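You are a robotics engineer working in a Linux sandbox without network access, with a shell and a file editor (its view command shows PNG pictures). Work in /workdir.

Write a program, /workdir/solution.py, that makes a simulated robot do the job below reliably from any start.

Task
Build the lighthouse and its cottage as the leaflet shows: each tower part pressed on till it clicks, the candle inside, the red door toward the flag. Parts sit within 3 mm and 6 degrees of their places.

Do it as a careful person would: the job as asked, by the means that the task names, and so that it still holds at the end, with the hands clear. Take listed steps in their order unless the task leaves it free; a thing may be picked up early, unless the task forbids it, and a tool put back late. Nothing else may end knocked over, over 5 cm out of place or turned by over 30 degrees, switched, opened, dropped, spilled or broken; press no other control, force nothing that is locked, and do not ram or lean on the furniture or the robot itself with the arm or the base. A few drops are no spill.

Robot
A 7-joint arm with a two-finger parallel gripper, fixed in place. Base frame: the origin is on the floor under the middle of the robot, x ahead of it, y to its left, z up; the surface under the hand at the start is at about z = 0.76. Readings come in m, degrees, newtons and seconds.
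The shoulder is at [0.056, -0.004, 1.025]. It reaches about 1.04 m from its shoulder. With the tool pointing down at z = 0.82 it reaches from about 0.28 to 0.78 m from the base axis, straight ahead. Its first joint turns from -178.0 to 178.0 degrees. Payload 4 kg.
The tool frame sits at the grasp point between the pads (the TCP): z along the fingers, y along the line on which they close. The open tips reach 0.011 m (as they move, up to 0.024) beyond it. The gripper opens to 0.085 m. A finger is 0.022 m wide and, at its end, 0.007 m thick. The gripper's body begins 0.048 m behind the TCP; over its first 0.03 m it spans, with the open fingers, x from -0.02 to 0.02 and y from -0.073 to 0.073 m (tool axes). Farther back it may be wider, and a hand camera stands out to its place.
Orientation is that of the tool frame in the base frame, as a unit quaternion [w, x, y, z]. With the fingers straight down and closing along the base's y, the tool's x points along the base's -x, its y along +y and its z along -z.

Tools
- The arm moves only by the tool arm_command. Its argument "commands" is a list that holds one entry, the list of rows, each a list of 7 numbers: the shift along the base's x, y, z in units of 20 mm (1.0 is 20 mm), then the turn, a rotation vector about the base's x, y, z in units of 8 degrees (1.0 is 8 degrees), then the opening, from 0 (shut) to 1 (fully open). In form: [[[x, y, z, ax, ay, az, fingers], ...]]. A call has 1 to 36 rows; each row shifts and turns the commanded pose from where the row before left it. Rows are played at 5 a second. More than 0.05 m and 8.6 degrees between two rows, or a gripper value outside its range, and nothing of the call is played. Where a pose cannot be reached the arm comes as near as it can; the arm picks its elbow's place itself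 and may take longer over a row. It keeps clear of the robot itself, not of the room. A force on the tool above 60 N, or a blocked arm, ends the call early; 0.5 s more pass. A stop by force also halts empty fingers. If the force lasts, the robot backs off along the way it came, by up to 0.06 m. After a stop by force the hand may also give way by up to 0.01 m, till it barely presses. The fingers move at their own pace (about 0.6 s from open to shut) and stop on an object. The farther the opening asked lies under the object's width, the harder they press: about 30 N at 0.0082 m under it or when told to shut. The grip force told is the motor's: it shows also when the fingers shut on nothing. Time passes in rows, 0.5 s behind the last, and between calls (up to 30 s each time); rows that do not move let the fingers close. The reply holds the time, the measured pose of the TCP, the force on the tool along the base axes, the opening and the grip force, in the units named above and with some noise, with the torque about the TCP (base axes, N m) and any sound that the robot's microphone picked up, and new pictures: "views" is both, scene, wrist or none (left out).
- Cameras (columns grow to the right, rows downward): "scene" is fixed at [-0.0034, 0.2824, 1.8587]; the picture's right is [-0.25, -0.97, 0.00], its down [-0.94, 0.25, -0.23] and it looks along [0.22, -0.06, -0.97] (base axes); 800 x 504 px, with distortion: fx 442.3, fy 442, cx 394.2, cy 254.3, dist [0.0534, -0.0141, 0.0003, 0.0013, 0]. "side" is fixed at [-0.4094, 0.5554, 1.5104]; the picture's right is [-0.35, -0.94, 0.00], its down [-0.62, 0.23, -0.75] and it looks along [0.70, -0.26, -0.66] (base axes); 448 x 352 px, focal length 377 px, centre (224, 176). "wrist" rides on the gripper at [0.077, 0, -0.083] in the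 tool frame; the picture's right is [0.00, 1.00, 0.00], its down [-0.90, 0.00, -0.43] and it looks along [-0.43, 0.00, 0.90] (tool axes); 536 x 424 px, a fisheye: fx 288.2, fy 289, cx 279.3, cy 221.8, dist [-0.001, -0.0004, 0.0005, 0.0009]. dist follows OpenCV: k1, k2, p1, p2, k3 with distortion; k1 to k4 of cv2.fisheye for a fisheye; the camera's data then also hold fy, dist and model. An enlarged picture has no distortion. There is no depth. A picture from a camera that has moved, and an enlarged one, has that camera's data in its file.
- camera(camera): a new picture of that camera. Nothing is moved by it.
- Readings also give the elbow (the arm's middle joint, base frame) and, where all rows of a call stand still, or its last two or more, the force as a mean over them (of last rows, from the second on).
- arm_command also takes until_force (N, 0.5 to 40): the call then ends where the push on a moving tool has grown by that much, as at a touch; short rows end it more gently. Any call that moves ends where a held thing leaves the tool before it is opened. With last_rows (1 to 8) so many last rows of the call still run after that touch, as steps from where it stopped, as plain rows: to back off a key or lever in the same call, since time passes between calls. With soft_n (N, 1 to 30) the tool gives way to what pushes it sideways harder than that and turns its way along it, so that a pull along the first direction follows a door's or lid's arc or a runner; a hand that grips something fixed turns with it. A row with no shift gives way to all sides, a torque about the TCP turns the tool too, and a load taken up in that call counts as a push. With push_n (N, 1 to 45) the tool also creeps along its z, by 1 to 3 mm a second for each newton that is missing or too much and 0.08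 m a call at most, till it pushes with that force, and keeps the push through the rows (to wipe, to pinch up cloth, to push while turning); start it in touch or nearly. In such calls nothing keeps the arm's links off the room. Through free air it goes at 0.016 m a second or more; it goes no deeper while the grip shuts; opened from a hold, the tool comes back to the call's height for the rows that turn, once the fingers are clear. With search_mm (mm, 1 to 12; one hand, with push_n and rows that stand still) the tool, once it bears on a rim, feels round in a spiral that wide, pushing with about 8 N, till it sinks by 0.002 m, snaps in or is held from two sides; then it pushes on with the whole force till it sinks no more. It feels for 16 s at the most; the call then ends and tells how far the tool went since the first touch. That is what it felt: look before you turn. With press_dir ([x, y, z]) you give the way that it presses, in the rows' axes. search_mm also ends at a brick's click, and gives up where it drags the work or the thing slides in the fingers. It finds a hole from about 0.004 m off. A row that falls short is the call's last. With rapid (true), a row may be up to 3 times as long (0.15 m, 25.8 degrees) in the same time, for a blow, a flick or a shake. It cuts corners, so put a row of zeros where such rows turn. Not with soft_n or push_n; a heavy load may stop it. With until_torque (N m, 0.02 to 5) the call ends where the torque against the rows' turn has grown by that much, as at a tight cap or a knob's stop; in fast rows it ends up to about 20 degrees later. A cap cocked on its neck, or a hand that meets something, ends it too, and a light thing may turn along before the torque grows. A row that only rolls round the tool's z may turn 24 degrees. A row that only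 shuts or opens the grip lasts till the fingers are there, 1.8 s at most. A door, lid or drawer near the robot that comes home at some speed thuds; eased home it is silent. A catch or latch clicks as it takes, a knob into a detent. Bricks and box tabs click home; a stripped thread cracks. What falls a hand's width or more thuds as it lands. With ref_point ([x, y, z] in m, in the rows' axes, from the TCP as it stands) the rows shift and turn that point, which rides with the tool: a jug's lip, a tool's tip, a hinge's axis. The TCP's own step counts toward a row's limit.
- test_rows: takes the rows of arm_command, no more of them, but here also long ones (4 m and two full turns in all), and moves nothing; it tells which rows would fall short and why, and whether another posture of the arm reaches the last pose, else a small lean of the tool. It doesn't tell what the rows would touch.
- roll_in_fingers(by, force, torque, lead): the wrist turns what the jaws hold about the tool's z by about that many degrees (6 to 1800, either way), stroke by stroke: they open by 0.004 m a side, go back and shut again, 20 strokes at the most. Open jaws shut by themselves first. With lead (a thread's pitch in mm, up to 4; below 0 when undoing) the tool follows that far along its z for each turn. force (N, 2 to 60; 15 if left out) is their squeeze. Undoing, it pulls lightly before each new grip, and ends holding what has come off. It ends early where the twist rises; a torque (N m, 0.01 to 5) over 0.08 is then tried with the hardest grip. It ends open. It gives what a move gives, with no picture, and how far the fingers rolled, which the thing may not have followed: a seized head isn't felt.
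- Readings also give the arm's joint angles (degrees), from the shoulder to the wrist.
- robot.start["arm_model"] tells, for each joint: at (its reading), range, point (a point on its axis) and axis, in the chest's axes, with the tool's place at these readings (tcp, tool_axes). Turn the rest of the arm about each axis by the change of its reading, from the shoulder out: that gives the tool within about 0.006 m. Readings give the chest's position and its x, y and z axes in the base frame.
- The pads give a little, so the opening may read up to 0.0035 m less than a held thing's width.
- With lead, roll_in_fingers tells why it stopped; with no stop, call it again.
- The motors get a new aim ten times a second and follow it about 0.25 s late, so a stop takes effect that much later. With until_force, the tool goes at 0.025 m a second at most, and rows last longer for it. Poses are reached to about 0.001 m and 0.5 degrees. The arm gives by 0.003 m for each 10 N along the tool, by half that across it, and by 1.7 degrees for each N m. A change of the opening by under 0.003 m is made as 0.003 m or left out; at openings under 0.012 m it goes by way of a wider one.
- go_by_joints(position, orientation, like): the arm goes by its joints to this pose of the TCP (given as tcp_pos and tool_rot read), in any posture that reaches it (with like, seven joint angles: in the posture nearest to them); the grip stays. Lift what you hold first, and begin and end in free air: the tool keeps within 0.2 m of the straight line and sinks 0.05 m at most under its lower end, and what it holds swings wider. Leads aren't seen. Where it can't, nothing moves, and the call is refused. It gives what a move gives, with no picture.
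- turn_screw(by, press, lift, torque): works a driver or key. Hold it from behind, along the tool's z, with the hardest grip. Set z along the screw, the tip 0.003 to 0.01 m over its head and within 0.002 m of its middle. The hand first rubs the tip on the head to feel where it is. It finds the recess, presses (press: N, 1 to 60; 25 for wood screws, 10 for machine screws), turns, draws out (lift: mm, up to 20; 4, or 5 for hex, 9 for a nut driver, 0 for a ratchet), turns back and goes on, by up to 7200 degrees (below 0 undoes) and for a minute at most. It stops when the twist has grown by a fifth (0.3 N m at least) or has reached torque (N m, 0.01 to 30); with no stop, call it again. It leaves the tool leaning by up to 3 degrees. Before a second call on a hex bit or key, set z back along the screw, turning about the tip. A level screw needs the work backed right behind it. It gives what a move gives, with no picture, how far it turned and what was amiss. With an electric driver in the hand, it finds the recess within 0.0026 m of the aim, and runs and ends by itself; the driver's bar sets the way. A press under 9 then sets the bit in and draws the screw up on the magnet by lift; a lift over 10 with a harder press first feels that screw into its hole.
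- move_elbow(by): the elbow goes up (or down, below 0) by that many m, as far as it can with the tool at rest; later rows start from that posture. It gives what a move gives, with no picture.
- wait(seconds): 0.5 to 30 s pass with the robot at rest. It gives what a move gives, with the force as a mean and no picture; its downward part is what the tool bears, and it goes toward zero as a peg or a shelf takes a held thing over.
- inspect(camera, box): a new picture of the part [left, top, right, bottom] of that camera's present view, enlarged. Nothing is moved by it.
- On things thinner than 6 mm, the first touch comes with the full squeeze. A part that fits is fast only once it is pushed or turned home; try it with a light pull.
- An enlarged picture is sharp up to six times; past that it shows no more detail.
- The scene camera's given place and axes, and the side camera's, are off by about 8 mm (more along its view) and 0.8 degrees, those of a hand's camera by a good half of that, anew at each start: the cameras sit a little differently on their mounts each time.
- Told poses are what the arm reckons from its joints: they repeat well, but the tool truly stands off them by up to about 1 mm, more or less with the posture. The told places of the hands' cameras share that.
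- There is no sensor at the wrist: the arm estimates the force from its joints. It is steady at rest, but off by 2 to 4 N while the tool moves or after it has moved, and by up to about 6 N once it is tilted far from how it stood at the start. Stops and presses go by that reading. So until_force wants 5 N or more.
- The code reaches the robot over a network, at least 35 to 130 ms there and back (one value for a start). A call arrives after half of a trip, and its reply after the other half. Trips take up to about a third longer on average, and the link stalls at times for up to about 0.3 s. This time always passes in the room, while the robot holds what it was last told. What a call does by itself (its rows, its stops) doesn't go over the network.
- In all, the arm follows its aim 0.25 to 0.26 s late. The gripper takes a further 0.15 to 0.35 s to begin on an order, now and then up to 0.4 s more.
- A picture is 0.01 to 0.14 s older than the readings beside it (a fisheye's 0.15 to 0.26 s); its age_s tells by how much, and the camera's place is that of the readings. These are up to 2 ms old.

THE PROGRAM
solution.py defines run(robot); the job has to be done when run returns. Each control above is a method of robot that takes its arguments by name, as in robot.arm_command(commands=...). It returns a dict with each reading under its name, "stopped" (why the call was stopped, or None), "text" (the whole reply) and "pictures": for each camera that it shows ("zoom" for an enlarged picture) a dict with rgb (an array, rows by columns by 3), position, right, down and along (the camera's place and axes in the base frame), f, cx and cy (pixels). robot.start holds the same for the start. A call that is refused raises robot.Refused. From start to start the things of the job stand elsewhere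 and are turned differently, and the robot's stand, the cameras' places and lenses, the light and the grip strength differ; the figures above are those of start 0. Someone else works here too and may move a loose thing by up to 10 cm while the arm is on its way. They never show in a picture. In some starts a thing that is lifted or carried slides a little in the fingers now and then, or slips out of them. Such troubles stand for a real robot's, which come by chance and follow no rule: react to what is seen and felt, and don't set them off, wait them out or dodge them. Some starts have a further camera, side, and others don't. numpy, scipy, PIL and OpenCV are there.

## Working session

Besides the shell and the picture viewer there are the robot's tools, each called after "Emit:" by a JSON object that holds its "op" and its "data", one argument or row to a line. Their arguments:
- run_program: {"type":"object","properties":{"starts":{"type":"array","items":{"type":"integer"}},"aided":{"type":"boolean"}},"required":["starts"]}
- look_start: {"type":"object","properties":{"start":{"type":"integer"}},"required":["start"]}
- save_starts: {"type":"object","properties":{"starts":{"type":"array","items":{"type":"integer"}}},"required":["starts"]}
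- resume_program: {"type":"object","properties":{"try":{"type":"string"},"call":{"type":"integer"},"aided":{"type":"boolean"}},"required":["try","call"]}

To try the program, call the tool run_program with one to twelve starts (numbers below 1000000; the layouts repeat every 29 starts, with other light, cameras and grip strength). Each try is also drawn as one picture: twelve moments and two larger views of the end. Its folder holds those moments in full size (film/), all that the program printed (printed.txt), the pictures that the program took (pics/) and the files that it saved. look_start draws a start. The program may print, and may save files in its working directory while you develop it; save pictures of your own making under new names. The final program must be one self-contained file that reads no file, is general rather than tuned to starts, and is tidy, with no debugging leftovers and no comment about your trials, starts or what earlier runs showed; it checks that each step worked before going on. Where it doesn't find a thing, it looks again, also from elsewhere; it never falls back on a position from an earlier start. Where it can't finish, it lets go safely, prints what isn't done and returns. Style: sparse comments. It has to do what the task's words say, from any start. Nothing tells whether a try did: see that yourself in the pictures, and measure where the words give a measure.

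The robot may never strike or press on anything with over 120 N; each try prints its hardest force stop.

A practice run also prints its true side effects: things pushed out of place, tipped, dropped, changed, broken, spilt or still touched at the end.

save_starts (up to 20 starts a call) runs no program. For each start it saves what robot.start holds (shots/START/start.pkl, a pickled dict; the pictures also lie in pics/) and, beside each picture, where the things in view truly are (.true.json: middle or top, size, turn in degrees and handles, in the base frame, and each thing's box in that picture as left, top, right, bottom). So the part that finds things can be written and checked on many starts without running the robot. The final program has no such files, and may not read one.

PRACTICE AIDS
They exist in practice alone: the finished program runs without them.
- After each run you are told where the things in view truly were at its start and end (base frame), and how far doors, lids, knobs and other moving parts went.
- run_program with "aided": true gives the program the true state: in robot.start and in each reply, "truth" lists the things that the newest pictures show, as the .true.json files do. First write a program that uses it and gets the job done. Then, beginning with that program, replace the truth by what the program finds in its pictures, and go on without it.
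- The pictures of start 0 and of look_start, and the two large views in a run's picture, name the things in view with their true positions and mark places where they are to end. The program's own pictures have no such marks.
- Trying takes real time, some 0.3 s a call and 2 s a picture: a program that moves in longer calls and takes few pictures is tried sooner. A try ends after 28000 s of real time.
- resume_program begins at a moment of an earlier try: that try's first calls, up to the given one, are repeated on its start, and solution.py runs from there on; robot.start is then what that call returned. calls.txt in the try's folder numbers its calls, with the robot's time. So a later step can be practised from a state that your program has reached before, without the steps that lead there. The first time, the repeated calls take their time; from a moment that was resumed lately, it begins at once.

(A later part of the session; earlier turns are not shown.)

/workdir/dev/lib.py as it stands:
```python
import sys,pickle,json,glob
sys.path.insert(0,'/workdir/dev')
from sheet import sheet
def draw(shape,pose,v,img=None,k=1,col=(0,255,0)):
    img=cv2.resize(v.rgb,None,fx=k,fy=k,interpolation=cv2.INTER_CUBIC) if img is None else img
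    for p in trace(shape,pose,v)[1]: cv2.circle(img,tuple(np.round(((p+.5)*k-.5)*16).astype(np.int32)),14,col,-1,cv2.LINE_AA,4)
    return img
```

```bash
cd /workdir && cat src/k_job.py src/j_scout.py
```

```text
# ---------------------------------------------------------------- the job

TRIES = 7


class Builder:
    def __init__(self, robot):
        self.world = World()
        self.arm = Mover(robot, self.world)
        self.scout, self.planner = Scout(robot, self.arm, self.world), Planner(self.world, self.arm.model)
        self.part, self.move, self.grasp = None, None, None

    def holding(self):
        return max(self.move.width - 0.0045, 0.002) < self.arm.gap < self.move.width + 0.004

    def held_pose(self):
        return self.arm.pose @ self.grasp.inv()

    def back_off(self, stance):
        tool = self.arm.pose
        self.arm.follow([tool.shifted(-stance.back * tool.R[:, 2])], 0.012)

    def reach_for(self, part, move):
        """Brings the open fingers round a part, after a last look at it."""
        arm, take, shape, others = self.arm, move.take, part.shape, self.world.things(part)
        arm.opening = take.opening
        arm.travel(take.tool.shifted(-take.back * take.tool.R[:, 2]))
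        view = arm.look(part.pose(shape.middle), shape.radius + 0.012)
        seen = fit(shape, part.pose, [view], (1.5, 1, 0.7, 0.5, 0.3), stiffness_of(1, 3, 2, 1), others)
        if in_sight(shape, seen, view, others) > 0.4:
            if appraise(shape, seen, [view], others) < 0.18 or seen.apart(part.pose)[0] > 0.004:
                raise Trouble("it has moved")
            part.pose = fit(shape, seen, part.views + [view], (0.7, 0.5, 0.3), others=others)
        tool = part.pose @ move.grasp
        part.failed.append(tool)
        arm.settle(tool.shifted(-take.back * tool.R[:, 2]), 0.7 * MM)
        if arm.follow([tool.shifted(-0.006 * tool.R[:, 2])], 0.005, until_force=9):
            arm.follow([tool], 0.003, until_force=7)
        if np.linalg.norm(arm.pose.p - tool.p) > 0.003:
            self.back_off(take)
            raise Trouble("the fingers met something")
        if not arm.stopped:
            arm.settle(tool, 0.6 * MM)

    def take(self, part, move):
        self.reach_for(part, move)
        arm = self.arm
        arm.grip(0)
        tool = arm.pose
        self.part, self.move = part, move
        self.grasp = Pose(move.grasp.R, part.pose.into(tool.p) - move.grasp.R[:, 1] * (
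            (part.pose.into(tool.p) - move.grasp.p) @ move.grasp.R[:, 1]))
        if not self.holding():
            self.let_go(move.take)
            raise Trouble("the fingers missed it")
        part.last_at, part.pose = part.pose.p, None
        arm.load = self.grasp.into(part.shape.skin[thinned(part.shape.skin, 0.008)])

    def let_go(self, stance):
        """Eases off, opens the fingers and draws back."""
        arm, part = self.arm, self.part
        arm.follow([arm.pose], pressing=True)
        part.pose = self.held_pose() if self.holding() else part.pose
        self.part, arm.load = None, arm.load[:0]
        arm.grip(stance.opening)
        self.back_off(stance)

    def check_grasp(self, view):
        """Finds how the part sits in the fingers; it may have slid."""
        if not self.holding():
            raise Trouble("it slipped out")
        shape, guess, tool = self.part.shape, self.held_pose(), self.arm.pose
        fits = [fit(shape, guess, [view], (1.5, 1, 0.7, 0.5, 0.3, 0.2), stiffness_of(1, 2, 2, 2))]
        if appraise(shape, fits[0], [view]) < 0.4:
            for x, z, degrees in itertools.product((0, -0.005, 0.005), (0, 0.005, 0.01), (0, -12, 12)):
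                start = guess.turned(turn(tool.R[:, 1], degrees), tool.p).shifted(tool.R @ [x, 0, z])
                fits.append(fit(shape, start, [view], (2, 1.5, 1, 0.7, 0.5, 0.3, 0.2), stiffness_of(4, 4, 3, 3)))
        score, pose = max(((appraise(shape, pose, [view]), pose) for pose in fits), key=lambda f: f[0])
        if score < 0.15:
            raise Trouble("it sits askew in the fingers")
        self.grasp = pose.inv() @ tool

    def look_at_load(self):
        view = self.arm.look(self.held_pose()(self.part.shape.middle), self.part.shape.radius + 0.012)
        self.check_grasp(view)
        return view

    def lift(self):
        if not self.arm.follow([self.arm.pose.shifted(Z * 0.025)], 0.008) or not self.holding():
            raise Trouble("it slipped out")

    def hover(self, tool):
        """Carries the part to a pose, or as little above it as keeps it clear."""
        for _ in range(12):
            if self.arm.berth([tool]) > 0.012:
                break
            tool = tool.shifted(Z * 0.008)
        self.arm.travel(tool)

    def set_down(self, target, stance):
        """Lowers the part on to the table or a board till that bears it."""
        arm = self.arm
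        arm.travel((target @ self.grasp).shifted(Z * 0.02))
        arm.follow([(target @ self.grasp).shifted(-Z * 0.005)], 0.003, True, until_force=6)
        self.let_go(stance)

    def restage(self, part, move):
        self.take(part, move)
        self.lift()
        self.arm.travel(move.leave.tool.shifted(Z * 0.03))
        self.look_at_load()
        self.set_down(move.target, move.leave)

    def line_up(self, seat):
        """Brings the part just over its seat, given in the island's frame; gives the tool's pose when it is home."""
        arm, world, part = self.arm, self.world, self.part
        for _ in range(3):
            home = world.island @ seat @ self.grasp
            self.hover(home.shifted(Z * (part.entry + HOVER) - 0.05 * part.stands * unit(level(home.R[:, 0]))))
            view = arm.look(world.island(seat.p + Z * part.entry), 0.075)
            if not self.scout.check_island(view, [(part.shape, self.held_pose())]):
                continue
            self.look_at_load()
            over = (world.island @ seat @ self.grasp).shifted(Z * (part.entry + 0.005))
            if not arm.follow([Pose(over.R, level(over.p) + Z * arm.pose.p[2])]) or not arm.follow([over], 0.005,
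                                                                                                    until_force=9):
                raise Trouble("it met something over its seat")
            self.look_at_load()
            home = world.island @ seat @ self.grasp
            arm.settle(home.shifted(Z * (part.entry + 0.004)))
            return home
        raise Trouble("the island keeps moving")

    def slide_on(self, home):
        """Lowers the part on to its seat; tells whether it went over the rim."""
        self.arm.follow([home.shifted(-Z * 0.004)], 0.0025, True, until_force=7)
        return self.arm.pose.p[2] - home.p[2] < 0.0035

    def press(self, home):
        """Presses the part on, harder each time, till it clicks."""
        arm, before = self.arm, self.arm.snaps
        for depth in (0.012, 0.016, 0.02, 0.024):
            arm.follow([home.shifted(-Z * depth)], 0.003, True)
            if arm.snaps > before:
                return True
        return False

    def fit_on(self, part, move):
        arm, seat = self.arm, self.world.island.inv() @ move.target
        self.take(part, move)
        self.lift()
        for _ in range(3):
            home = self.line_up(seat)
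            before = arm.snaps
            if self.slide_on(home):
                break
            arm.follow([arm.pose.shifted(Z * 0.015)], 0.005)
        else:
            raise Trouble("it does not go on")
        clicked = not part.clicks or arm.snaps > before or self.press(home)
        self.let_go(move.leave)
        part.pose = self.world.island @ seat
        if not clicked:
            raise Trouble("it did not click")

    def on_seat(self, part):
        """Whether a look at the part shows it upright on its seat, in any turn."""
        shape, world = part.shape, self.world
        view = self.arm.look(part.pose(shape.middle), shape.radius + 0.02)
        pose = fit(shape, part.pose, [view], (1.5, 1, 0.7, 0.5, 0.3), stiffness_of(2, 5, 2, 1), world.things(part))
        part.pose, part.views = pose, [view]
        off = np.linalg.norm(pose.p - world.island(part.seat.p))
        return appraise(shape, pose, [view], world.things(part)) > 0.2 and off < 0.0025 and angle(pose.R[:, 2], Z) < 5

    def turn_flag(self, part):
        """Turns the standing flag by its grip till the pennant points as in the leaflet."""
        arm, seat = self.arm, self.world.island @ part.seat
        part.pose = Pose(turn(Z, heading(part.pose.R[:, 0])), seat.p)
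        if part.pose.apart(seat)[1] < 3:
            return
        move = self.planner.move(part, [(seat, 0)], 0, 14)
        if not move:
            raise Trouble("the fingers cannot get round it")
        self.take(part, move)
        tool = arm.pose
        degrees = roll_of(seat @ self.grasp) - roll_of(tool)
        arm.follow([tool.turned(turn(Z, degrees * share), seat.p) for share in np.linspace(0.1, 1, 10)])
        arm.settle(tool.turned(turn(Z, degrees), seat.p), 1 * MM)
        self.let_go(move.leave)

    def attempt(self, part):
        """One go at a part; tells whether it is in place."""
        self.scout.locate(part)
        move = self.planner.to_seat(part, 4 if part.stands else 5.5) if not part.staged else None
        if not move and not part.staged and (staging := self.planner.to_board(part)):
            self.restage(part, staging)
            part.staged, part.failed = True, []
            return False
        move = move or self.planner.to_seat(part, 10)
        part.staged = False
        if not move:
            raise Trouble("the fingers cannot get round it")
        self.fit_on(part, move)
        if not self.on_seat(part):
            raise Trouble("it does not sit right")
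        if not part.stands:
            self.turn_flag(part)
            if not self.on_seat(part):
                raise Trouble("it does not sit right")
        return True

    def recover(self):
        """Frees the hand: a part that is still held goes back to where it was taken."""
        part, arm = self.part, self.arm
        if not part:
            return
        if self.holding():
            try:
                arm.follow([arm.pose.shifted(Z * 0.02)], 0.008)
                return self.set_down(self.move.take.tool @ self.move.grasp.inv(), self.move.take)
            except Trouble:
                pass
        if self.holding():
            arm.follow([arm.pose.shifted(-Z * 0.35)], 0.005, True, until_force=6)
        part.last_at = arm.pose.p
        self.let_go(self.move.take)

    def build(self, part):
        trouble = "it is hard to get at"
        for _ in range(TRIES):
            try:
                if self.attempt(part):
                    part.placed, part.views = True, []
                    self.world.move_island(self.world.island)
                    return None
            except Trouble as error:
                trouble = str(error)
                self.recover()
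        return trouble


def run(robot):
    builder = Builder(robot)
    builder.scout.survey()
    for part in builder.world.parts:
        trouble = builder.build(part)
        if trouble:
            print(f"Not done: the {part.name}: {trouble}")
            break
    builder.scout.visit(builder.world.island.p, OVERHEAD)


# ---------------------------------------------------------------- looking round

# where the camera stands: distance, lean away from the robot, lean to its left, roll
ROUND_ISLAND = [(0.21, 0, 0.5, 75), (0.3, -0.2, 0.3, 20), (0.21, 0, -0.5, -75), (0.19, 0, 0, -10)]
FROM_AFAR = [(0.42, 0, 0.35, 0), (0.42, 0, -0.35, 0)]
CLOSE_UP = [(0.2, -0.2, 0.6, 40), (0.2, -0.2, -0.6, -40)]
OVERHEAD = (0.4, 0, 0, 0)
SCAN = 0.23


class Scout:
    """Takes the camera round and keeps the world up to date."""

    def __init__(self, robot, arm, world):
        self.robot, self.arm, self.world = robot, arm, world

    def visit(self, point, stop):
        distance, away, left, roll = stop
        out = unit(level(point))
        pose = self.arm.vantage(point, distance, Z + away * out + left * np.cross(Z, out), roll)
        if pose:
            self.arm.travel(pose)
        return pose is not None

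    def views_of(self, point, half, stops):
        views = [self.arm.look(point, half) for stop in stops if self.visit(point, stop)]
        if not views:
            raise Trouble("the camera cannot get there")
        return views

    def overviews(self):
        """Views of the table: from the fixed cameras, then from the hand at several headings."""
        for name, picture in self.robot.start["pictures"].items():
            if name != "wrist":
                corners = [0, 0, *picture["rgb"].shape[1::-1]]
                yield View(self.robot.inspect(camera=name, box=corners)["pictures"]["zoom"])
        for degrees in (0, 40, 80, -40, -80):
            if self.visit(turn(Z, degrees) @ X * 0.55 + Z * self.world.table, OVERHEAD):
                yield self.arm.look_wide()

    def find_island(self):
        """Finds the island and, by it, how the camera sits on the hand. Gives wide views of the table."""
        height = self.world.table + GRASS
        for overview in self.overviews():
            for spot in spot_grass(overview, height):
                if not self.visit(spot, OVERHEAD):
                    continue
                wide = self.arm.look_wide()
                spot = min(spot_grass(wide, height) or [spot], key=lambda other: np.linalg.norm(other - spot))
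                view = self.arm.look(spot, 0.14)
                pose, score = sight_island(ISLAND, view, spot, 0.045, range(0, 360, 5))
                if score > 0.3 and self.gauge(view, pose):
                    wide.correct(self.arm.mount)
                    return [overview, wide]
        raise Trouble("the island is not in sight")

    def gauge(self, view, pose):
        arm, world = self.arm, self.world
        world.move_island(pose)
        sightings = [(view, view.pose.inv() @ pose)]
        for stop in ROUND_ISLAND:
            if self.visit(pose.p, stop):
                view = arm.look(pose.p, 0.09)
                seen, score = sight_island(ISLAND, view, level(pose.p) + Z * (world.table + GRASS), 0.018,
                                           [heading(pose.R[:, 0])])
                if score > 0.3:
                    sightings.append((view, view.pose.inv() @ seen))
        if len(sightings) < 4:
            return False
        arm.mount, island = calibrate(sightings, world.table)
        world.move_island(island)
        return True

    def check_island(self, view, held=()):
        """Refits the island where it was, or else looks for it again; tells whether it had stayed."""
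        world, shape = self.world, self.world.assembly()
        pose = fit(shape, world.island, [view], (1.5, 1, 0.7, 0.5, 0.3, 0.2), stiffness_of(0.01, 0.5, 3, 0.5), held)
        if appraise(shape, pose, [view], held, False) > 0.3:
            world.move_island(pose)
            return True
        for stop in (OVERHEAD, *FROM_AFAR):
            if not self.visit(world.island.p, stop):
                continue
            view = self.arm.look(world.island.p, 0.22)
            spots = [spot for spot in spot_grass(view, world.island.p[2]) if np.linalg.norm(spot - world.island.p) < 0.2]
            for spot in spots[:1] + [world.island.p]:
                pose, score = sight_island(shape, self.arm.look(spot, 0.15), spot, 0.045, range(0, 360, 5))
                if score > 0.3:
                    world.move_island(Pose(pose.R, level(pose.p) + Z * world.island.p[2]))
                    return False
        raise Trouble("the island is not in sight")

    def note_board(self, views, near, spread, yaws):
        """Takes note of a board near a point, and of the block on it, if the views show them."""
        world = self.world
        score, board = sight_flat(BOARD_ON_CLOTH, views, level(near) + Z * world.table, spread, yaws, 0.005)
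        if score > 0.5:
            world.boards = [other for other in world.boards if np.linalg.norm(other.p - board.p) > 0.2] + [board]
            score, holder = sight_flat(HOLDER, views, board.p, 0.125, [heading(board.R[:, 0])], 0.003)
            world.holder = holder if score > 0.4 else world.holder

    def survey(self):
        """Finds the island, the boards and as many parts as show on and round the boards."""
        world, scenes = self.world, []
        overviews = self.find_island()
        side = np.cross(Z, unit(level(world.island.p)))
        for shift in (0, 0.3, -0.3):
            if shift and self.visit(world.island.p + shift * side, OVERHEAD):
                overviews = [self.arm.look_wide()]
            world.map_table(overviews[-1:])
            for _, rough in spot_boards(overviews, world.island.p, world.table):
                if all(np.linalg.norm(rough.p - board.p) > 0.15 for board in world.boards):
                    views = self.views_of(rough.p, SCAN, FROM_AFAR)
                    self.note_board(views, rough.p, 0.05, heading(rough.R[:, 0]) + np.r_[-8:9:4, 82:99:4])
                    world.map_table(views)
                    scenes.append((views, rough.p, SCAN))
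            if len(world.boards) > 1:
                break
        take_stock(world.parts, scenes, world)

    def review(self, views, but=None):
        """Updates the loose parts that the views should show."""
        for part in self.world.parts:
            if part.pose and not part.placed and part is not but and not still_there(part, views, self.world):
                part.lose()

    def scan(self, centre):
        world = self.world
        views = self.views_of(centre, SCAN, FROM_AFAR)
        for board in list(world.boards):
            if np.linalg.norm(board.p - centre) < 0.15 and edge_score(BOARD_ON_CLOTH, board, views, blur=0.6) < 0.45:
                self.note_board(views, board.p, 0.12, heading(board.R[:, 0]) + np.r_[-44:45:4])
        world.map_table(views)
        self.review(views)
        return views, centre, SCAN

    def haunts(self, part):
        """The places to look for a part: where it was last, the boards, the island, then along the table."""
        world = self.world
        side = np.cross(Z, unit(level(world.island.p))) if len(world.boards) < 2 else unit(
            world.boards[0].p - world.boards[1].p)
        places = [board.p for board in world.boards] + [world.island.p + shift * side for shift in (0, 0.55, -0.55)]
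        if part.last_at is not None:
            places = [part.last_at] + sorted(places, key=lambda place: np.linalg.norm(place - part.last_at))
        return [level(place) + Z * (world.table + BOARD_TOP) for place in places]

    def confirm(self, part):
        """Looks closely at a part; tells whether it is where it was thought to be."""
        world, shape = self.world, part.shape
        centre, others = part.pose(shape.middle), world.things(part)
        views = self.views_of(centre, max(0.07, shape.radius + 0.025), CLOSE_UP)
        self.review(views, part)
        pose = fit(shape, part.pose, views, np.geomspace(3, 0.3, 9), others=others)
        found = sightings_of(part, views, centre, 0.021, world) + [(credit(part, pose, views, world), pose)]
        score, pose = max(found, key=lambda f: f[0])
        if score < 0.25:
            part.not_at.append(centre)
            part.lose()
            return False
        part.pose, part.views = pose, views
        if part.marks is not None:
            self.face(part, views)
        return True

    def face(self, part, views):
        """Tells the turn of a part by its windows, or by its door, for which a long wall has to show."""
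        pose, margin = face_marks(part, part.pose, views, self.world.things(part))
        centre = pose(part.shape.middle)
        out = unit(level(centre))
        for normal in sorted((pose.R[:, 1], -pose.R[:, 1]), key=lambda normal: normal @ out):
            stop = (0.22, 0.65 * normal @ out, 0.65 * normal @ np.cross(Z, out), 0)
            if not part.round and margin < 0.6 and self.visit(centre, stop):
                views = views + [self.arm.look(centre, 0.05)]
                pose, margin = face_marks(part, pose, views, self.world.things(part))
        part.pose = pose

    def locate(self, part):
        """Makes sure of a loose part's pose, hunting for it if need be."""
        if part.pose and self.confirm(part):
            return
        for centre in self.haunts(part):
            try:
                scene = self.scan(centre)
            except Trouble:
                continue
            for _ in range(3):
                take_stock([other for other in self.world.parts if not other.pose], [scene], self.world)
                if not part.pose:
                    break
                if self.confirm(part):
                    return
        part.not_at.clear()
        raise Trouble("it is nowhere in sight")
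```

```bash
cd /workdir && cat src/f_world.py src/g_find.py src/h_move.py
```

```text
# ---------------------------------------------------------------- the table

CELL, CELLS = 0.01, 241


class World:
    """What is known of the table and the things on it."""

    def __init__(self):
        self.table, self.parts = 0.76, kit()
        self.island, self.holder, self.boards = None, None, []
        self.places = grid(Z * self.table, CELL * (CELLS // 2 + 0.1), CELL)
        self.cloth, self.bare = np.zeros((2, CELLS * CELLS), bool)
        self.top, self.clutter = np.ones((CELLS, CELLS), np.uint8), np.ones((CELLS, CELLS))

    def ground(self):
        bodies = [(BOARD, board) for board in self.boards] + [(HOLDER, self.holder)]
        return [body for body in bodies + [(SHORE, self.island), (ISLAND, self.island)] if body[1]]

    def things(self, without=None):
        return [(part.shape, part.pose) for part in self.parts if part.pose and part is not without]

    def bodies(self, without=None):
        return self.ground() + self.things(without)

    def assembly(self):
        """The island with the parts that are in place."""
        return Group([(ISLAND, Pose())] + [(part.shape, part.seat) for part in self.parts if part.placed])

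    def move_island(self, pose):
        self.island = Pose(turn(Z, heading(pose.R[:, 0])), pose.p)
        for part in self.parts:
            if part.placed:
                part.pose = self.island @ part.seat

    def floor(self, points):
        """The likely height of the ground under each point."""
        on_island = SHORE.distance(self.island.into(points) * [1, 1, 0] - Z * MM) < 0
        return self.table + np.where(on_island, GRASS, 0.7 * BOARD_TOP)

    def map_table(self, views):
        """Finds the cloth's extent, and the large patches that show no cloth, wood or grass: the other things."""
        places = self.places
        for view in views:
            cloth, wood, grass = (view.tint(hue, places) > 0.6 for hue in ("cloth", "wood", "grass"))
            seen = cloth | wood | grass
            seen[seen] = ~view.covered(places[seen])
            self.cloth, self.bare = self.cloth | (seen & cloth), self.bare | seen
        self.bare |= self.room(places + Z * 0.006, self.ground(), 0.005) < 0.004
        cloth, strange = (cv2.medianBlur(m.reshape(CELLS, CELLS).astype(np.uint8), 3) for m in (self.cloth, ~self.bare))
        self.top = cv2.fillConvexPoly(0 * cloth, cv2.convexHull(cv2.findNonZero(cloth)), 1)
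        middle = places[self.top.ravel() > 0].mean(0)
        in_front = (places - middle) @ unit(level(middle)) < 0
        strange &= self.top | ~in_front.reshape(CELLS, CELLS)
        large = cv2.morphologyEx(strange, cv2.MORPH_OPEN, np.ones((7, 7)))
        for _ in range(3):
            large = strange & cv2.dilate(large, np.ones((3, 3)))
        outside, inside = (cv2.distanceTransform(m, cv2.DIST_L2, 5) for m in (1 - large, large))
        self.clutter = np.minimum(outside - inside + large - 0.5, CELLS) * CELL

    @staticmethod
    def read(chart, points):
        return map_coordinates(chart, points[:, :2].T / CELL + CELLS // 2, float, order=1, mode="nearest")

    def clear_of_clutter(self, points):
        """How far each point is from the other things on the table, which are low or lean back."""
        height = points[:, 2] - self.table
        return np.maximum(self.read(self.clutter, points) + 0.5 * np.maximum(height - 0.08, 0), height - 0.3)

    def open_table(self, points):
        near_top = cv2.dilate(self.top, np.ones((3, 3)))
        return (self.read(near_top, points) > 0.5) & (self.read(self.clutter, points) > -0.02)

    def room(self, points, bodies, reach=0.05, table=True):
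        """How far each point is from the bodies and the table, up to reach."""
        room = np.minimum(points[:, 2] - self.table, reach) if table else np.full(len(points), reach)
        for shape, pose in bodies:
            near = np.linalg.norm(points - pose(shape.middle), axis=1) < shape.radius + reach
            if near.any():
                room[near] = np.minimum(room[near], shape.distance(pose.into(points[near])))
        return room


# ---------------------------------------------------------------- finding things

def spot_grass(view, height):
    """The middles of the large patches of grass within the arm's reach, the largest first."""
    places = grid(Z * height, 0.9, 0.01)
    side = int(np.sqrt(len(places)))
    green, spots = view.tint("grass", places), []
    share = cv2.blur(green.reshape(side, side), (11, 11)).ravel()
    while share.max() > 0.35 and len(spots) < 3:
        near = np.linalg.norm(places - places[share.argmax()], axis=1) < 0.15
        spots.append(np.average(places[near], 0, green[near]))
        share[near] = 0
    return spots


def sight_island(shape, view, near, spread, yaws, others=()):
    """The island's pose as one view shows it, and the score."""
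    places = grid(near + Z * shape.skin[:, 2].min(), spread, 3 * MM)
    poses = [fit(shape, pose, [view], (3, 2, 1.5, 1.5, 1, 1, 0.6), stiffness_of(0.5, 5, 5, 10), others)
             for _, pose in search(shape, [turn(Z, yaw) for yaw in yaws], places, [view], 3 * MM, 1)[:3]]
    pose = max(poses, key=lambda pose: edge_score(shape, pose, [view], others, 0.5))
    pose = fit(shape, pose, [view], (0.6, 0.4, 0.3, 0.2, 0.2), stiffness_of(2, 5, 5, 10), others)
    return pose, appraise(shape, pose, [view], others, False)


def calibrate(sightings, table):
    """How the camera sits on the hand, and the island's pose, from (view, island in the camera's frame)."""
    first = sightings[0][0].pose @ sightings[0][1]
    centre = ISLAND.middle

    def unpack(x):
        mount = Pose().turned(spin(x[:3]), CAMERA.p).shifted(x[3:6])
        return mount, Pose(turn(Z, x[6]), x[7:])

    def misfit(x):
        mount, island = unpack(x)
        terms = [x[:3] / np.radians(0.6), x[3:6] / (5 * MM), [(x[9] - table - GRASS) / (2 * MM)]]
        for view, seen in sightings:
            view.correct(mount)
            pose = view.pose @ seen
            terms += [(pose(centre) - island(centre)) / (0.5 * MM),
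                      np.degrees(rotvec(pose.R @ island.R.T)) / [0.5, 0.5, 0.15]]
        return np.concatenate(terms)

    guess = np.r_[np.zeros(6), heading(first.R[:, 0]), first.p]
    x = least_squares(misfit, guess, loss="soft_l1", f_scale=2, x_scale="jac").x
    return unpack(x)


def spot_boards(views, near, table):
    """The rough poses of the wooden boards that lie on the cloth round a point."""
    places = grid(level(near) + Z * table, 0.6, 0.01)
    places = places[np.max([view.tint("wood", places) for view in views], 0) > 0.3]
    boards = []
    for score, pose in search(BOARD_ON_CLOTH, [turn(Z, yaw) for yaw in range(0, 180, 6)], places, views, 0.01, 0.25):
        if all(np.linalg.norm(pose.p - other.p) > 0.22 for _, other in boards):
            boards.append((score, pose))
    return boards[:2]


def appraise(shape, pose, views, others=(), by_colour=True):
    """From 0 to 1: how well the views bear out that the shape is there."""
    blur = 0.7 / min(view.scale(pose.p) for view in views) / MM
    score = edge_score(shape, pose, views, others, blur)
    return score * (0.3 + 0.7 * colour_score(shape, pose, views, others)) if by_colour else score


def sight_flat(shape, views, near, spread, yaws, reach):
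    """The pose of a thing that lies flat with its foot at the height of a point, and the score."""
    found = search(shape, [turn(Z, yaw) for yaw in yaws], grid(near, spread, reach), views, reach, 1)
    poses = [fit(shape, pose, views, reach / MM * np.array([1, 0.7, 0.5, 0.3, 0.2]), FLAT) for _, pose in found[:5]]
    return max(((edge_score(shape, pose, views, blur=0.6), pose) for pose in poses), key=lambda f: f[0])


def credit(part, pose, views, world):
    """The appraisal of a loose part, lowered where it would hang in the air or lie in an unusual way."""
    others = world.things(part)
    hover = abs(world.room(pose(part.shape.skin), world.ground() + others).min())
    usual = not part.stands or angle(pose.R[:, 2], Z) < 35
    return appraise(part.shape, pose, views, others) * (0.5 + 0.5 * np.exp(-(hover / 0.006) ** 4)) * (1 if usual else 0.9)


def sightings_of(part, views, centre, half, world, thorough=True):
    """The likely poses of a part round a point, as (score, pose), best first."""
    shape, others = part.shape, world.things(part)
    places = grid(centre, half, 3 * MM)
    places[:, 2] = world.floor(places)
    shown = np.array([view.holds(view.project(places)) for view in views])
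    likely = shown.any(0) & world.open_table(places)
    if half > 0.05:
        likely &= world.room(places + Z * 0.008, world.bodies(part)) > 0
        for point in part.not_at:
            likely &= np.linalg.norm((places - point)[:, :2], axis=1) > 0.02
    around = places[:, None] + np.vstack([Z * 0, circle(6) * 3.5 * MM]) + Z * (0.01 if part.stands else 0.003)
    for view, held in zip(views, shown) if part.colour else ():
        likely &= (view.tint(part.colour, around).mean(1) > 0.35) | ~held
    starts = []
    for _, pose in search(shape, part.turns(thorough), places[likely], views, 3 * MM):
        if len(starts) < 10 and all(np.linalg.norm(pose(shape.middle) - other(shape.middle)) > 0.012
                                    or np.abs(part.look(pose.R) - part.look(other.R)).max() > 0.3 for other in starts):
            starts.append(pose)
    last = max(0.3, 0.6 / views[0].scale(centre) / MM)
    poses = [fit(shape, pose, views, np.geomspace(3, last, 9), others=others) for pose in starts]
    return sorted(((credit(part, pose, views, world), pose) for pose in poses), key=lambda f: -f[0])


def take_stock(parts, scenes, world):
    """Gives a pose to those of the parts that show in any (views, centre, half)."""
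    for clear, thorough in itertools.product((False, True), repeat=2):
        offers = [(score, part, pose) for part in parts if not part.pose and part.shape.clear == clear for scene in scenes
                  for score, pose in sightings_of(part, *scene, world, thorough)]
        for score, part, pose in sorted(offers, key=lambda offer: -offer[0]):
            inside = world.room(pose(part.shape.skin), world.things(part)) < -2 * MM
            if not part.pose and score > (0.22 if thorough else 0.36) and inside.mean() < 0.03 and all(
                    np.linalg.norm(pose(part.shape.middle) - at(shape.middle)) > 0.014 for shape, at in world.things(part)):
                part.pose = pose


def still_there(part, views, world):
    """Refits a part where the views show it; tells False if they show that it is gone."""
    others = world.things(part)
    views = [view for view in views if in_sight(part.shape, part.pose, view, others) > 0.7]
    if not views:
        return True
    pose = fit(part.shape, part.pose, views, (1.5, 1, 0.7, 0.5), stiffness_of(2, 3, 3, 1.5), others)
    if appraise(part.shape, pose, views, others) < 0.2:
        return False
    if not part.placed:
        part.pose = pose
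    return True


def face_marks(part, pose, views, others=()):
    """Turns a pose about its axis till the part's dark patches lie where the views show them.
    Also tells how clearly that turn beats the others."""
    turns = [turn(Z, yaw) for yaw in (np.arange(0, 90, 1.5) if part.round else (0, 180))]
    marks = np.vstack([part.marks @ R.T for R in turns])
    wall = np.vstack([marks * [1, 1, 0] + Z * 0.026])
    votes = np.zeros(len(marks))
    for view in views:
        eye, green = pose.into(view.pose.p), view.rgb[..., 1].astype(float)
        facing = (unit(eye - marks) * unit(marks * ([1, 1, 0] if part.round else [0, 1, 0]))).sum(1)
        seen = (facing > 0.2) & ~view.covered(pose(marks), others)
        dark = 1 - green[view.pixels(pose(marks))] / (green[view.pixels(pose(wall))] + 1)
        votes += seen * facing * (np.clip(dark, 0, 0.6) - 0.3)
    votes = votes.reshape(len(turns), -1).sum(1)
    return pose @ Pose(turns[votes.argmax()]), float(votes.max() - votes.min())


# ---------------------------------------------------------------- getting about

DOWN = np.diag([1.0, -1, -1])
HOVER = 0.025


def hand_turn(direction, roll, at):
    """The tool's axes for fingers along direction; at roll 0 the camera is on the side away from the robot."""
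    return swing(-Z, direction) @ turn(Z, heading(at) + roll) @ DOWN


def roll_of(pose):
    return wrap(heading(swing(pose.R[:, 2], -Z) @ pose.R[:, 0]) - heading(pose.p))


class Mover(Arm):
    """Takes the hand, and what it holds, round the known things."""

    def __init__(self, robot, world):
        super().__init__(robot)
        self.world, self.load = world, np.zeros((0, 3))

    def route(self, goal, floor, whole_turn):
        start = self.pose
        roll, rolled = roll_of(start), roll_of(goal) + whole_turn - roll_of(start)
        first, last = start.R[:, 2], goal.R[:, 2]
        n = int(max(start.apart(goal)[0] / 0.035, abs(rolled) / 14, angle(first, last) / 7)) + 1
        poses = []
        for share in np.linspace(0, 1, n + 1):
            p = start.p + (goal.p - start.p) * share
            p[2] = max(p[2], floor)
            poses.append(self.model.pulled_in(Pose(hand_turn(unit(first + (last - first) * share),
                                                             roll + rolled * share, p), p)))
        return poses

    def berth(self, poses):
        points = hand_cloud(round(max(self.gap, self.opening) / MM))[0]
        points = np.vstack([points[thinned(points, 0.012)], self.load])
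        points = np.vstack([pose(points) for pose in poses])
        return self.world.room(points, self.world.bodies()).min()

    def travel(self, goal, berth=0.025):
        """Goes to a pose in free air on the lowest clear way."""
        if abs(self.joints[2]) > 35:
            self.raise_elbow()
        low = min(self.pose.p[2], goal.p[2])
        for whole_turn in (0, -360 * np.sign(roll_of(goal) - roll_of(self.pose))):
            for floor in low + np.arange(0, 0.36, 0.02):
                poses = self.route(goal, floor, whole_turn)
                if self.berth(poses) >= berth:
                    break
            if self.can_follow(poses + [goal]):
                if not self.follow(poses + [goal], 0.036):
                    raise Trouble("the arm was stopped on its way")
                return
        raise Trouble("the arm finds no way")

    def vantage(self, point, distance, side=Z, roll=0):
        """A pose from which the camera sees a point from about that side, or None."""
        for pull, farther, extra in itertools.product((0, 0.15, 0.3, 0.45, 0.6, 0.8), (1, 1.25), (0, 35, -35)):
            back = unit(unit(side) - pull * unit(level(point)))
            R = hand_turn(-back, roll + extra, point) @ turn(Y, 12)
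            pose = Pose(R, point + back * distance * farther - R @ CAMERA.p)
            joints = self.model.solve(pose)
            if joints is not None and strain(joints) < 0.5 and self.berth([pose]) > 0.025:
                return pose
        return None
```

```bash
cd /workdir && cat src/i_plan.py dev/spy.py dev/off.py dev/ls.py dev/v.py; ls dev runs
```

```text
# ---------------------------------------------------------------- choosing grasps

def lack(room, wanted):
    return np.clip(1 - room / wanted, 0, 2) ** 2


@functools.lru_cache(maxsize=None)
def pad_places(width, bottom, top, pitch):
    """Where the TCP may be, in the plane of a band's axis, for the pads to cover it; with a cost, best first."""
    R, tip = DOWN @ turn(Y, pitch), tip_reach(width * MM) / MM
    axis = np.outer(np.linspace(bottom, top, 24), Z)
    step = np.clip((top - bottom) / 8, 1.5, 4)
    across = np.arange(-int(18 / step), int(18 / step) + 1) * step
    places = axis.mean(0) - box(across, [0], tip - np.arange(-10, min(width, 26), 0.9)) @ R.T
    x, _, z = ((axis - places[:, None]) @ R).transpose(2, 0, 1)
    held = np.clip(np.min([11 - np.abs(x), tip - z, z - tip + 36], 0) / 4, 0, 1)
    length = held.mean(1) * (top - bottom)
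    off_middle, depth = ((held * a).sum(1) / (held.sum(1) + 1e-9) for a in (x, tip - z))
    cost = 6 / np.clip(length, 0.1, 20) + (off_middle / 9) ** 2 + (depth / 40) ** 2
    order = [i for i in np.argsort(cost) if length[i] > 2.5]
    return places[order] * MM, cost[order]


class Grips:
    """All the ways to set the hand round a part, in the part's frame, up to an angle with its axis."""

    def __init__(self, part, steepest):
        self.kinds = [(band, pitch, direction) for band in part.bands for direction in band[3]
                      for pitch in range(-165, 181, 15) if abs(pitch) <= steepest]
        self.turns = np.array([turn(Z, direction) @ DOWN @ turn(Y, pitch) for _, pitch, direction in self.kinds])
        heights = np.array([(band[1] + band[2]) / 2 * MM for band, _, _ in self.kinds])
        self.places = np.outer(heights, Z) - 0.018 * self.turns[:, :, 2]
        self.costs = np.abs(heights - part.shape.middle[2]) / 0.1 + [
            0.2 * part.bands.index(band) + part.stands * 0.6 * min(abs(pitch) / 15, 1.5) for band, pitch, _ in self.kinds]


grips_of = functools.lru_cache(maxsize=None)(Grips)


class Stance:
    """The hand round a part: its pose, the opening it comes and goes with and how far back it is clear."""

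    def __init__(self, tool, opening, back, cost):
        self.tool, self.opening, self.back, self.cost = tool, opening, back, cost


class Move:
    """A way to take a part and set it down at target; grasp is the tool's pose in the part's frame."""

    def __init__(self, grasp, width, take, leave, target, cost):
        self.grasp, self.width, self.take, self.leave, self.target, self.cost = grasp, width, take, leave, target, cost


class Planner:
    def __init__(self, world, model):
        self.world, self.model = world, model

    def unease(self, grips, pose, chosen=slice(None)):
        """A cheap measure of how awkward each grip is for the arm."""
        at = pose(grips.places[chosen])
        x, y, z = np.moveaxis(pose.R @ grips.turns[chosen], -1, 0)
        out = unit(at * [1, 1, 0])
        side = x + x[:, 2:] / (1.001 - z[:, 2:]) * (z - Z)
        roll = np.degrees(np.arccos(np.clip((unit(side) * out).sum(1), -1, 1)))
        tilt = np.degrees(np.arccos(np.clip(-z[:, 2], -1, 1)))
        stretch = np.linalg.norm(self.model.wrist(at, z), axis=1) - SPAN
        return ((tilt / 50) ** 2 + 99 * (tilt > 68) + (y[:, 2] / 0.4) ** 2 + np.minimum((z * out).sum(1), 0) ** 2
                + roll / 600 + (np.maximum(roll - 80, 0) / 60) ** 2
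                + 0.5 * np.maximum(1 + stretch / 0.03, 0) ** 2 + 99 * (stretch > 0.005))

    def tip_costs(self, part, pose, R, places, width):
        """For each TCP place, how tight it is for the finger tips."""
        across = np.outer([-1, 1], np.array([0.5, 5, 10]) + width / 2).ravel()
        tips = box([-11, 0, 11], across, [0]) * MM + Z * tip_reach(width * MM)
        points = pose(places[:, None] + tips @ R.T).reshape(-1, 3)
        room, clear = (a.reshape(len(places), -1).min(1) for a in (
            self.world.room(points, self.world.bodies(part), 0.004), self.world.clear_of_clutter(points)))
        return 0.6 * lack(room, 3 * MM) + 99 * (room < 0) + 4 * lack(clear, 0.012)

    def stance(self, part, pose, grasp, width, rise=0.0):
        """How the hand fits round a part at a pose, or None."""
        world, tool = self.world, pose @ grasp
        skin = grasp.into(part.shape.skin)
        back = max(tip_reach(width * MM) - skin[np.abs(skin[:, 0]) < 0.02, 2].min() + 0.012, 0.035)
        beneath = [BOARD, SHORE] + [other.shape for other in world.parts if rise and other.placed and other.stands]
        low_bodies = [body for body in world.bodies(part) if body[0] in beneath]
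        tall_bodies = [body for body in world.bodies(part) if body[0] not in beneath]
        best = None
        for play, price in ((18, 0), (11, 0.15), (6, 0.6)):
            gap = int(min(width + play, OPEN / MM))
            (opened, berth), (shut, shut_berth) = hand_cloud(gap), hand_cloud(int(width))
            sweep = np.vstack([opened - Z * back * share for share in (0, 0.33, 0.67, 1)])
            if world.room(grasp(sweep), [(part.shape, Pose())], 0.002, False).min() < 1.5 * MM:
                continue
            points, berth = tool(np.vstack([sweep, shut])), np.r_[np.tile(berth, 4), shut_berth]
            low, beside = ((world.room(points, bodies, 0.014, bodies is low_bodies) - berth).min()
                           for bodies in (low_bodies, tall_bodies))
            if low < -0.3 * MM or beside < 1.5 * MM:
                continue
            crowding = (0.3 * lack(low, 2 * MM) + 2 * lack(beside, 7 * MM)
                        + 4 * lack(world.clear_of_clutter(points).min(), 0.012))
            if best is None or price + crowding < best.cost:
                best = Stance(tool, gap * MM, back, price + crowding)
            if crowding < 0.15:
                break
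        for shift in (0 * Z, -back * tool.R[:, 2], Z * (rise + 0.02)) if best else ():
            joints = self.model.solve(tool.shifted(shift))
            if joints is None:
                return None
            best.cost += strain(joints) / 3
        return best

    def move(self, part, targets, steepest, limit, rise=0.0):
        """The best Move from the part's pose to one of (pose, cost), or None."""
        grips, pose = grips_of(part, steepest), part.pose
        here = grips.costs + self.unease(grips, pose)
        for tool in part.failed:
            here += 1.2 * (((pose.R @ grips.turns) * tool.R).sum((1, 2)) > 2.9)
        chosen = np.flatnonzero(here < limit)
        if not targets or not len(chosen):
            return None
        totals = here[chosen, None] + np.array([cost + self.unease(grips, at, chosen) for at, cost in targets]).T
        best = None
        for n in np.argsort(totals.min(1)):
            (band, pitch, direction), R, total = grips.kinds[chosen[n]], grips.turns[chosen[n]], totals[n]
            places, costs = pad_places(*band[:3], pitch)
            if total.min() + costs[0] > limit:
                continue
            places = places @ turn(Z, direction).T
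            tight, takes = self.tip_costs(part, pose, R, places, band[0]), {}
            places, costs, tight = (a[tight < 99] for a in (places, costs, tight))
            for k in np.argsort(total)[:6] if len(places) else ():
                if total[k] + costs[0] + 0.05 > limit:
                    break
                target = targets[k][0]
                tighter = np.maximum(tight, self.tip_costs(part, target, R, places, band[0]))
                i = np.argmin(costs + tighter)
                grasp, cost = Pose(R, places[i]), total[k] + costs[i] + 99 * (tighter[i] >= 99)
                if cost + 0.05 > limit:
                    continue
                if i not in takes:
                    takes[i] = self.stance(part, pose, grasp, band[0])
                if not takes[i] or cost + takes[i].cost + 0.05 > limit:
                    break
                leave = self.stance(part, target, grasp, band[0], rise)
                if leave and cost + takes[i].cost + leave.cost < limit:
                    limit = cost + takes[i].cost + leave.cost
                    best = Move(grasp, band[0] * MM, takes[i], leave, target, limit)
        return best

    def seats(self, part):
        """The flag may go in at any turn, to be set right afterwards."""
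        return [(self.world.island @ part.seat @ Pose(turn(Z, yaw)), 0 if part.stands or not yaw else 0.6)
                for yaw in range(0, 360, part.stands and part.period or 15)]

    def to_seat(self, part, limit):
        return self.move(part, self.seats(part), part.steepest, limit, part.entry + HOVER)

    def free_spots(self, part):
        """Up to three roomy places on the boards."""
        world = self.world
        places = np.vstack([board(grid(0 * Z, 0.091, 0.015)) for board in world.boards])
        room = world.room(places + Z * 0.015, [b for b in world.bodies(part) if b[0] is not BOARD], 0.08, False)
        cost = -room + 0.3 * np.maximum(np.abs(np.linalg.norm(places[:, :2], axis=1) - 0.6) - 0.08, 0)
        cost += 0.04 * np.linalg.norm(places - part.pose.p, axis=1)
        spots = []
        for place in places[np.argsort(cost)]:
            if len(spots) < 3 and all(np.linalg.norm(place - spot) > 0.06 for spot in spots):
                spots.append(place)
        return spots

    def resting(self, part, rests, onward, steepest):
        """Poses clear of other things on a board, each with the cost of going on from it to one of onward."""
        others = [body for body in self.world.bodies(part) if body[0] is not BOARD]
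        shape, grips, targets = part.shape, grips_of(part, steepest), []
        then = grips.costs + np.min([cost + self.unease(grips, at) for at, cost in onward], 0)
        for (rank, spot), rest, yaw in itertools.product(enumerate(self.free_spots(part)), rests, range(0, 360, 30)):
            pose = standing(shape, turn(Z, yaw) @ rest).shifted(spot)
            if self.world.room(pose(shape.skin[some(len(shape.skin), 150)]), others, 0.02, False).min() > 0.012:
                targets.append((pose, 0.2 * rank + (then + self.unease(grips, pose)).min()))
        return [(pose, 2 * (cost - min(cost for _, cost in targets))) for pose, cost in targets]

    def to_board(self, part):
        """The best Move to a place and turn on a board from which the part is easier to take, or None."""
        ready = self.resting(part, part.rests[:1] if part.stands else part.rests, self.seats(part), part.steepest)
        move = self.move(part, ready, 180, 14)
        if move or not ready or not part.stands or angle(part.pose.R[:, 2], Z) < 60:
            return move
        rolls = [turn(X, 90) @ turn(Z, yaw) for yaw in range(0, 360, 30 if part.round else 90)]
        return self.move(part, self.resting(part, rolls, ready, 180), 180, 14)


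import pickle, time, traceback, sys
np.set_printoptions(precision=1, suppress=True, linewidth=200)
_NAMES={'cottage':'white cottage','flag':'yellow flag pole','roof':'blue cottage roof','gallery':'blue gallery','candle':'battery candle','lantern':'clear lantern','dome':'red dome'}
_S=dict(n=0,T={},clock=0,log=[],b=None,seen=set())
def _say(*a): print('%4d %4.0f'%(_S['n'],_S['clock']),*a,flush=True)
class _Robot:
    def __init__(s,r): s.r=r
    def __getattr__(s,k):
        f=getattr(s.r,k)
        if k in('start','Refused'): return f
        def g(**kw):
            _S['n']+=1
            try: r=f(**kw)
            except s.r.Refused as e: _say('REFUSED',k,e); raise
            _S['clock']=r.get('clock',_S['clock'])
            if k=='inspect':
                _S['seen']=set()
                for t in r.get('truth',[]) or []: _S['T'][t['name']]=t; _S['seen'].add(t['name'])
                a=_S['b'].arm
                _S['log'].append(dict(n=_S['n'],told=(a.told.R,a.told.p),gap=a.gap,kw=kw,pic={k:v for k,v in r['pictures']['zoom'].items() if k!='rgb'},truth=r.get('truth'),who=[f.name for f in traceback.extract_stack()[-9:-1]]))
            elif k=='test_rows':
                if 'every row' not in r['text']: _say('  test_rows:',r['text'][:300].replace('\n',' '))
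            elif r.get('stopped') or 'heard' in r['text']:
                _say('  ','stop:',str(r.get('stopped')).replace('stopped in ','').replace('the force on the tool changed by as much as was asked','asked')[:60].split(';')[0],'heard:',r.get('heard'),'F',r['contact_force'],'gap',r['finger_gap'])
            return r
        return g
def _err(part,pose):
    t=_S['T'].get(_NAMES.get(part.name,part.name))
    if not t or not pose: return 'no truth' if pose else 'NO POSE'
    c=pose(part.shape.middle); off=_S.get('off',np.zeros(3))
    return 'd%s tilt %.1f/%s yaw %.0f/%s%s'%((c-off-t['centre'])*1e3,angle(pose.R[:,2],Z),t['tilt'],heading(pose.R[:,0]),t['yaw'],'' if t['name'] in _S['seen'] else ' (old)')
def _wrap(cls,name,after=None,before=None):
    f=getattr(cls,name)
    def g(self,*a,**k):
        if before: before(self,*a)
        t=time.process_time()
        try: r=f(self,*a,**k)
        except Trouble as e:
            if name in('attempt','survey','travel'): _say('TROUBLE in',name,':',e)
            raise
        if after: after(self,r,time.process_time()-t,*a)
        return r
    setattr(cls,name,g)
def _desc(m):
    if not m: return 'NONE'
    f=lambda s:'tilt %.0f roll %.0f op %.0f c%.2f'%(angle(s.tool.R[:,2],-Z),roll_of(s.tool),s.opening*1e3,s.cost)
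    return 'w%.0f pitch %.0f tip %s | %s | %s | %.2f'%(m.width*1e3,angle(m.grasp.R[:,2],-Z),(m.grasp(Z*tip_reach(m.width))*1e3).round(),f(m.take),f(m.leave),m.cost)
def _isl(w):
    t=_S['T'].get('rocky island')
    return t and '%s %.1f'%((w.island.p-_S.get('off',0)-[*t['centre'][:2],.79])*1e3,wrap(heading(w.island.R[:,0])-t['yaw']))
def _gauged(s,r,t,*a):
    _say('gauge',r,_isl(s.world),'mount',np.degrees(rotvec(s.arm.mount.R)),(s.arm.mount(CAMERA.p)-CAMERA.p)*1e3)
    t=_S['T'].get('rocky island'); _S['mount']=(s.arm.mount.R,s.arm.mount.p)
    if t: _S['off']=s.world.island.p-[*t['centre'][:2],.79]
_wrap(Scout,'gauge',_gauged)
_wrap(Scout,'survey',lambda s,r,t:_say('survey %.0fs boards %d holder %s missing'%(t,len(s.world.boards),bool(s.world.holder)),[p.name for p in s.world.parts if not p.pose]))
_wrap(Scout,'confirm',lambda s,r,t,p:_say(' confirm',p.name,r,_err(p,p.pose),'%.2f'%appraise(p.shape,p.pose,p.views,s.world.things(p)) if r else ''))
_wrap(Scout,'scan',lambda s,r,t,c:_say(' scan',c*1e3,[p.name for p in s.world.parts if not p.pose]))
_wrap(Part,'lose',lambda s,r,t:_say(' LOST',s.name))
_wrap(Scout,'check_island',lambda s,r,t,v,held=():_say(' island',r,_isl(s.world),'%.2f'%appraise(s.world.assembly(),s.world.island,[v],held,False)))
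_wrap(Planner,'to_seat',lambda s,r,t,*a:_say(' to_seat',_desc(r),'%.1fs'%t))
_wrap(Planner,'to_board',lambda s,r,t,*a:_say(' to_board',_desc(r),'%.1fs'%t))
_wrap(Builder,'attempt',None,lambda s,p:_say('==',p.name))
_wrap(Mover,'travel')
_wrap(Builder,'reach_for',lambda s,r,t,p,m:_say(' reach',_err(p,p.pose),'tool err',(s.arm.pose.p-(p.pose@m.grasp).p)*1e3,'F',s.arm.force,'q',s.arm.joints.round()))
_wrap(Builder,'take',lambda s,r,t,p,m:_say(' took gap %.1f'%(s.arm.gap*1e3)))
def _cg(s,r,t,v):
    d=_S['g0'].inv()@s.grasp; s_=s.part.shape
    _say(' grasp change',(d.inv()(_S['g0'].into(s_.middle))-_S['g0'].into(s_.middle))*1e3,np.degrees(rotvec(d.R.T)),'%.2f'%appraise(s_,s.held_pose(),[v]),_err(s.part,s.held_pose()))
_wrap(Builder,'check_grasp',_cg,lambda s,v:_S.update(g0=s.grasp))
_wrap(Builder,'line_up',lambda s,r,t,seat:_say(' lined up',(s.arm.pose.p-r.p)*1e3,'%.1f'%s.arm.pose.apart(r)[1],'F',s.arm.force))
_wrap(Builder,'slide_on',lambda s,r,t,h:_say(' slid',r,(s.arm.pose.p-h.p)*1e3,'F',s.arm.force))
_wrap(Builder,'press',lambda s,r,t,h:_say(' press',r,(s.arm.pose.p-h.p)*1e3,'F',s.arm.force))
_wrap(Builder,'on_seat',lambda s,r,t,p:_say(' on_seat',r,(s.world.island.into(p.pose.p)-p.seat.p)*1e3,'yaw %.1f'%heading(s.world.island.R.T@p.pose.R[:,0]),'%.2f'%appraise(p.shape,p.pose,p.views,s.world.things(p)),_err(p,p.pose)))
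_init=Builder.__init__
def _binit(s,r): _S['b']=s; _init(s,r)
Builder.__init__=_binit
_run=run
def run(robot):
    for t in robot.start.get('truth',[]) or []: _S['T'][t['name']]=t
    try: _run(_Robot(robot))
    except Exception: print(traceback.format_exc())
    _say('END cpu %.0f'%time.process_time(),[p.name for p in _S['b'].world.parts if not p.placed])
    pickle.dump(dict(log=_S['log'],mount=_S.get('mount')),open('log.pkl','wb'))
    print('\n'*3000)
import glob,sys,pickle,time,json,os
os.chdir('/workdir')
for f in sorted(glob.glob('src/*.py')): exec(compile(open(f).read(),f,'exec'))
exec(open('dev/lib.py').read())
np.set_printoptions(precision=2,suppress=True,linewidth=200)
NAMES={'cottage':'white cottage','flag':'yellow flag pole','roof':'blue cottage roof','gallery':'blue gallery','candle':'battery candle','lantern':'clear lantern','dome':'red dome'}
def tname(p): return NAMES.get(p.name,p.name)
SETS={int(p.split('start')[1].split('/')[0]):p for p in sorted(glob.glob('runs/00[89]_start*/views.pkl'))}
def mkview(o,mount=None):
    v=View(o['pic']); v.tag=o.get('tag')
    if o['kw']['camera']=='wrist':
        R=o['told'][0]; v.tool=Pose(R,v.told.p-R@CAMERA.p); v.gap=o['gap']
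        if mount is not None: v.correct(mount)
    return v
def load(s,mount=None,tags=None):
    d=pickle.load(open(SETS[s],'rb'))
    return [mkview(o,mount) for o in d['views'] if tags is None or o['tag'] in tags],d['truth']
def mkworld(s):
    M=pickle.load(open('dev/mounts.pkl','rb'))[s]; B=pickle.load(open('dev/boards.pkl','rb'))[s]
    w=World(); w.island=Pose(*M[2:]); w.boards=[Pose(*b) for b in B]; b=w.boards[1]
    k=1 if b.R[0,0]>0 else -1; w.holder=b@Pose(None,[.095*k,.075*k,0]); return w,Pose(*M[:2])
def runviews(run,ns=None):
    from PIL import Image
    r=glob.glob(f'runs/{run}')[0]; d=pickle.load(open(r+'/log.pkl','rb')); m=Pose(*d['mount']) if d['mount'] else None; out={}
    files=sorted(glob.glob(r+'/pics/*_zoom.png'),key=lambda f:int(f.split('/')[-1].split('_')[0]))
    for o,fn in zip(d['log'],files):
        if ns is None or o['n'] in ns:
            o['pic']['rgb']=np.array(Image.open(fn).convert('RGB')); v=mkview(o,m); v.T={t['name']:t for t in o['truth'] or []}; v.who=o['who']; out[o['n']]=v
    return out
import sys,pickle,glob
d=pickle.load(open(glob.glob(f'/workdir/runs/{sys.argv[1]}')[0]+'/log.pkl','rb'))
a,b=(int(x) for x in sys.argv[2:4])
print(' | '.join('%d %s'%(o['n'],'.'.join([w for w in o['who'] if w not in('g','look','picture','<listcomp>','views_of','run','build','attempt')][-2:])) for o in d['log'] if a<=o['n']<=b))
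import sys,glob,pickle; sys.path.insert(0,'/workdir/dev')
from sheet import *
from PIL import Image
import numpy as np
ims=[]
for a in sys.argv[3:]:
    if 'start' in a:
        r='/workdir/runs/'+a; files=sorted(glob.glob(r+'/pics/*_zoom.png'),key=lambda f:int(f.split('/')[-1].split('_')[0]))
        F=dict(zip([o['n'] for o in pickle.load(open(r+'/log.pkl','rb'))['log']],files)); continue
    ims.append(np.array(Image.open(F[int(a)]).convert('RGB')))
sheet(ims,int(sys.argv[1]),int(sys.argv[2]))
dev:
b0.py
ba.py
ba2.py
base0.py
boards.pkl
c1.py
c2.py
c3.py
c4.py
c5.py
c6.py
c7.py
c8.py
dims.py
e1.py
e2.py
e3.py
e4.py
fix2.pkl
g1.py
g2.py
g3.py
g4.py
g5.py
lib.py
ls.py
mounts.pkl
off.py
p1.py
p2.py
p3.py
p4.py
rz.py
rz2.py
s1.py
seen.pkl
sheet.py
spy.py
stock0.pkl
stock10.pkl
stock11.pkl
stock13.pkl
stock14.pkl
stock16.pkl
stock19.pkl
stock3.pkl
stock6.pkl
stock9.pkl
v.py
vis0.py

runs:
002_start1
003_start1
004_start2
005_start2
006_start2
007_start2
008_start0
008_start9
009_start10
009_start11
009_start13
009_start14
009_start16
009_start19
009_start3
009_start6
010_start0
010_start6
011_start0
011_start6
```

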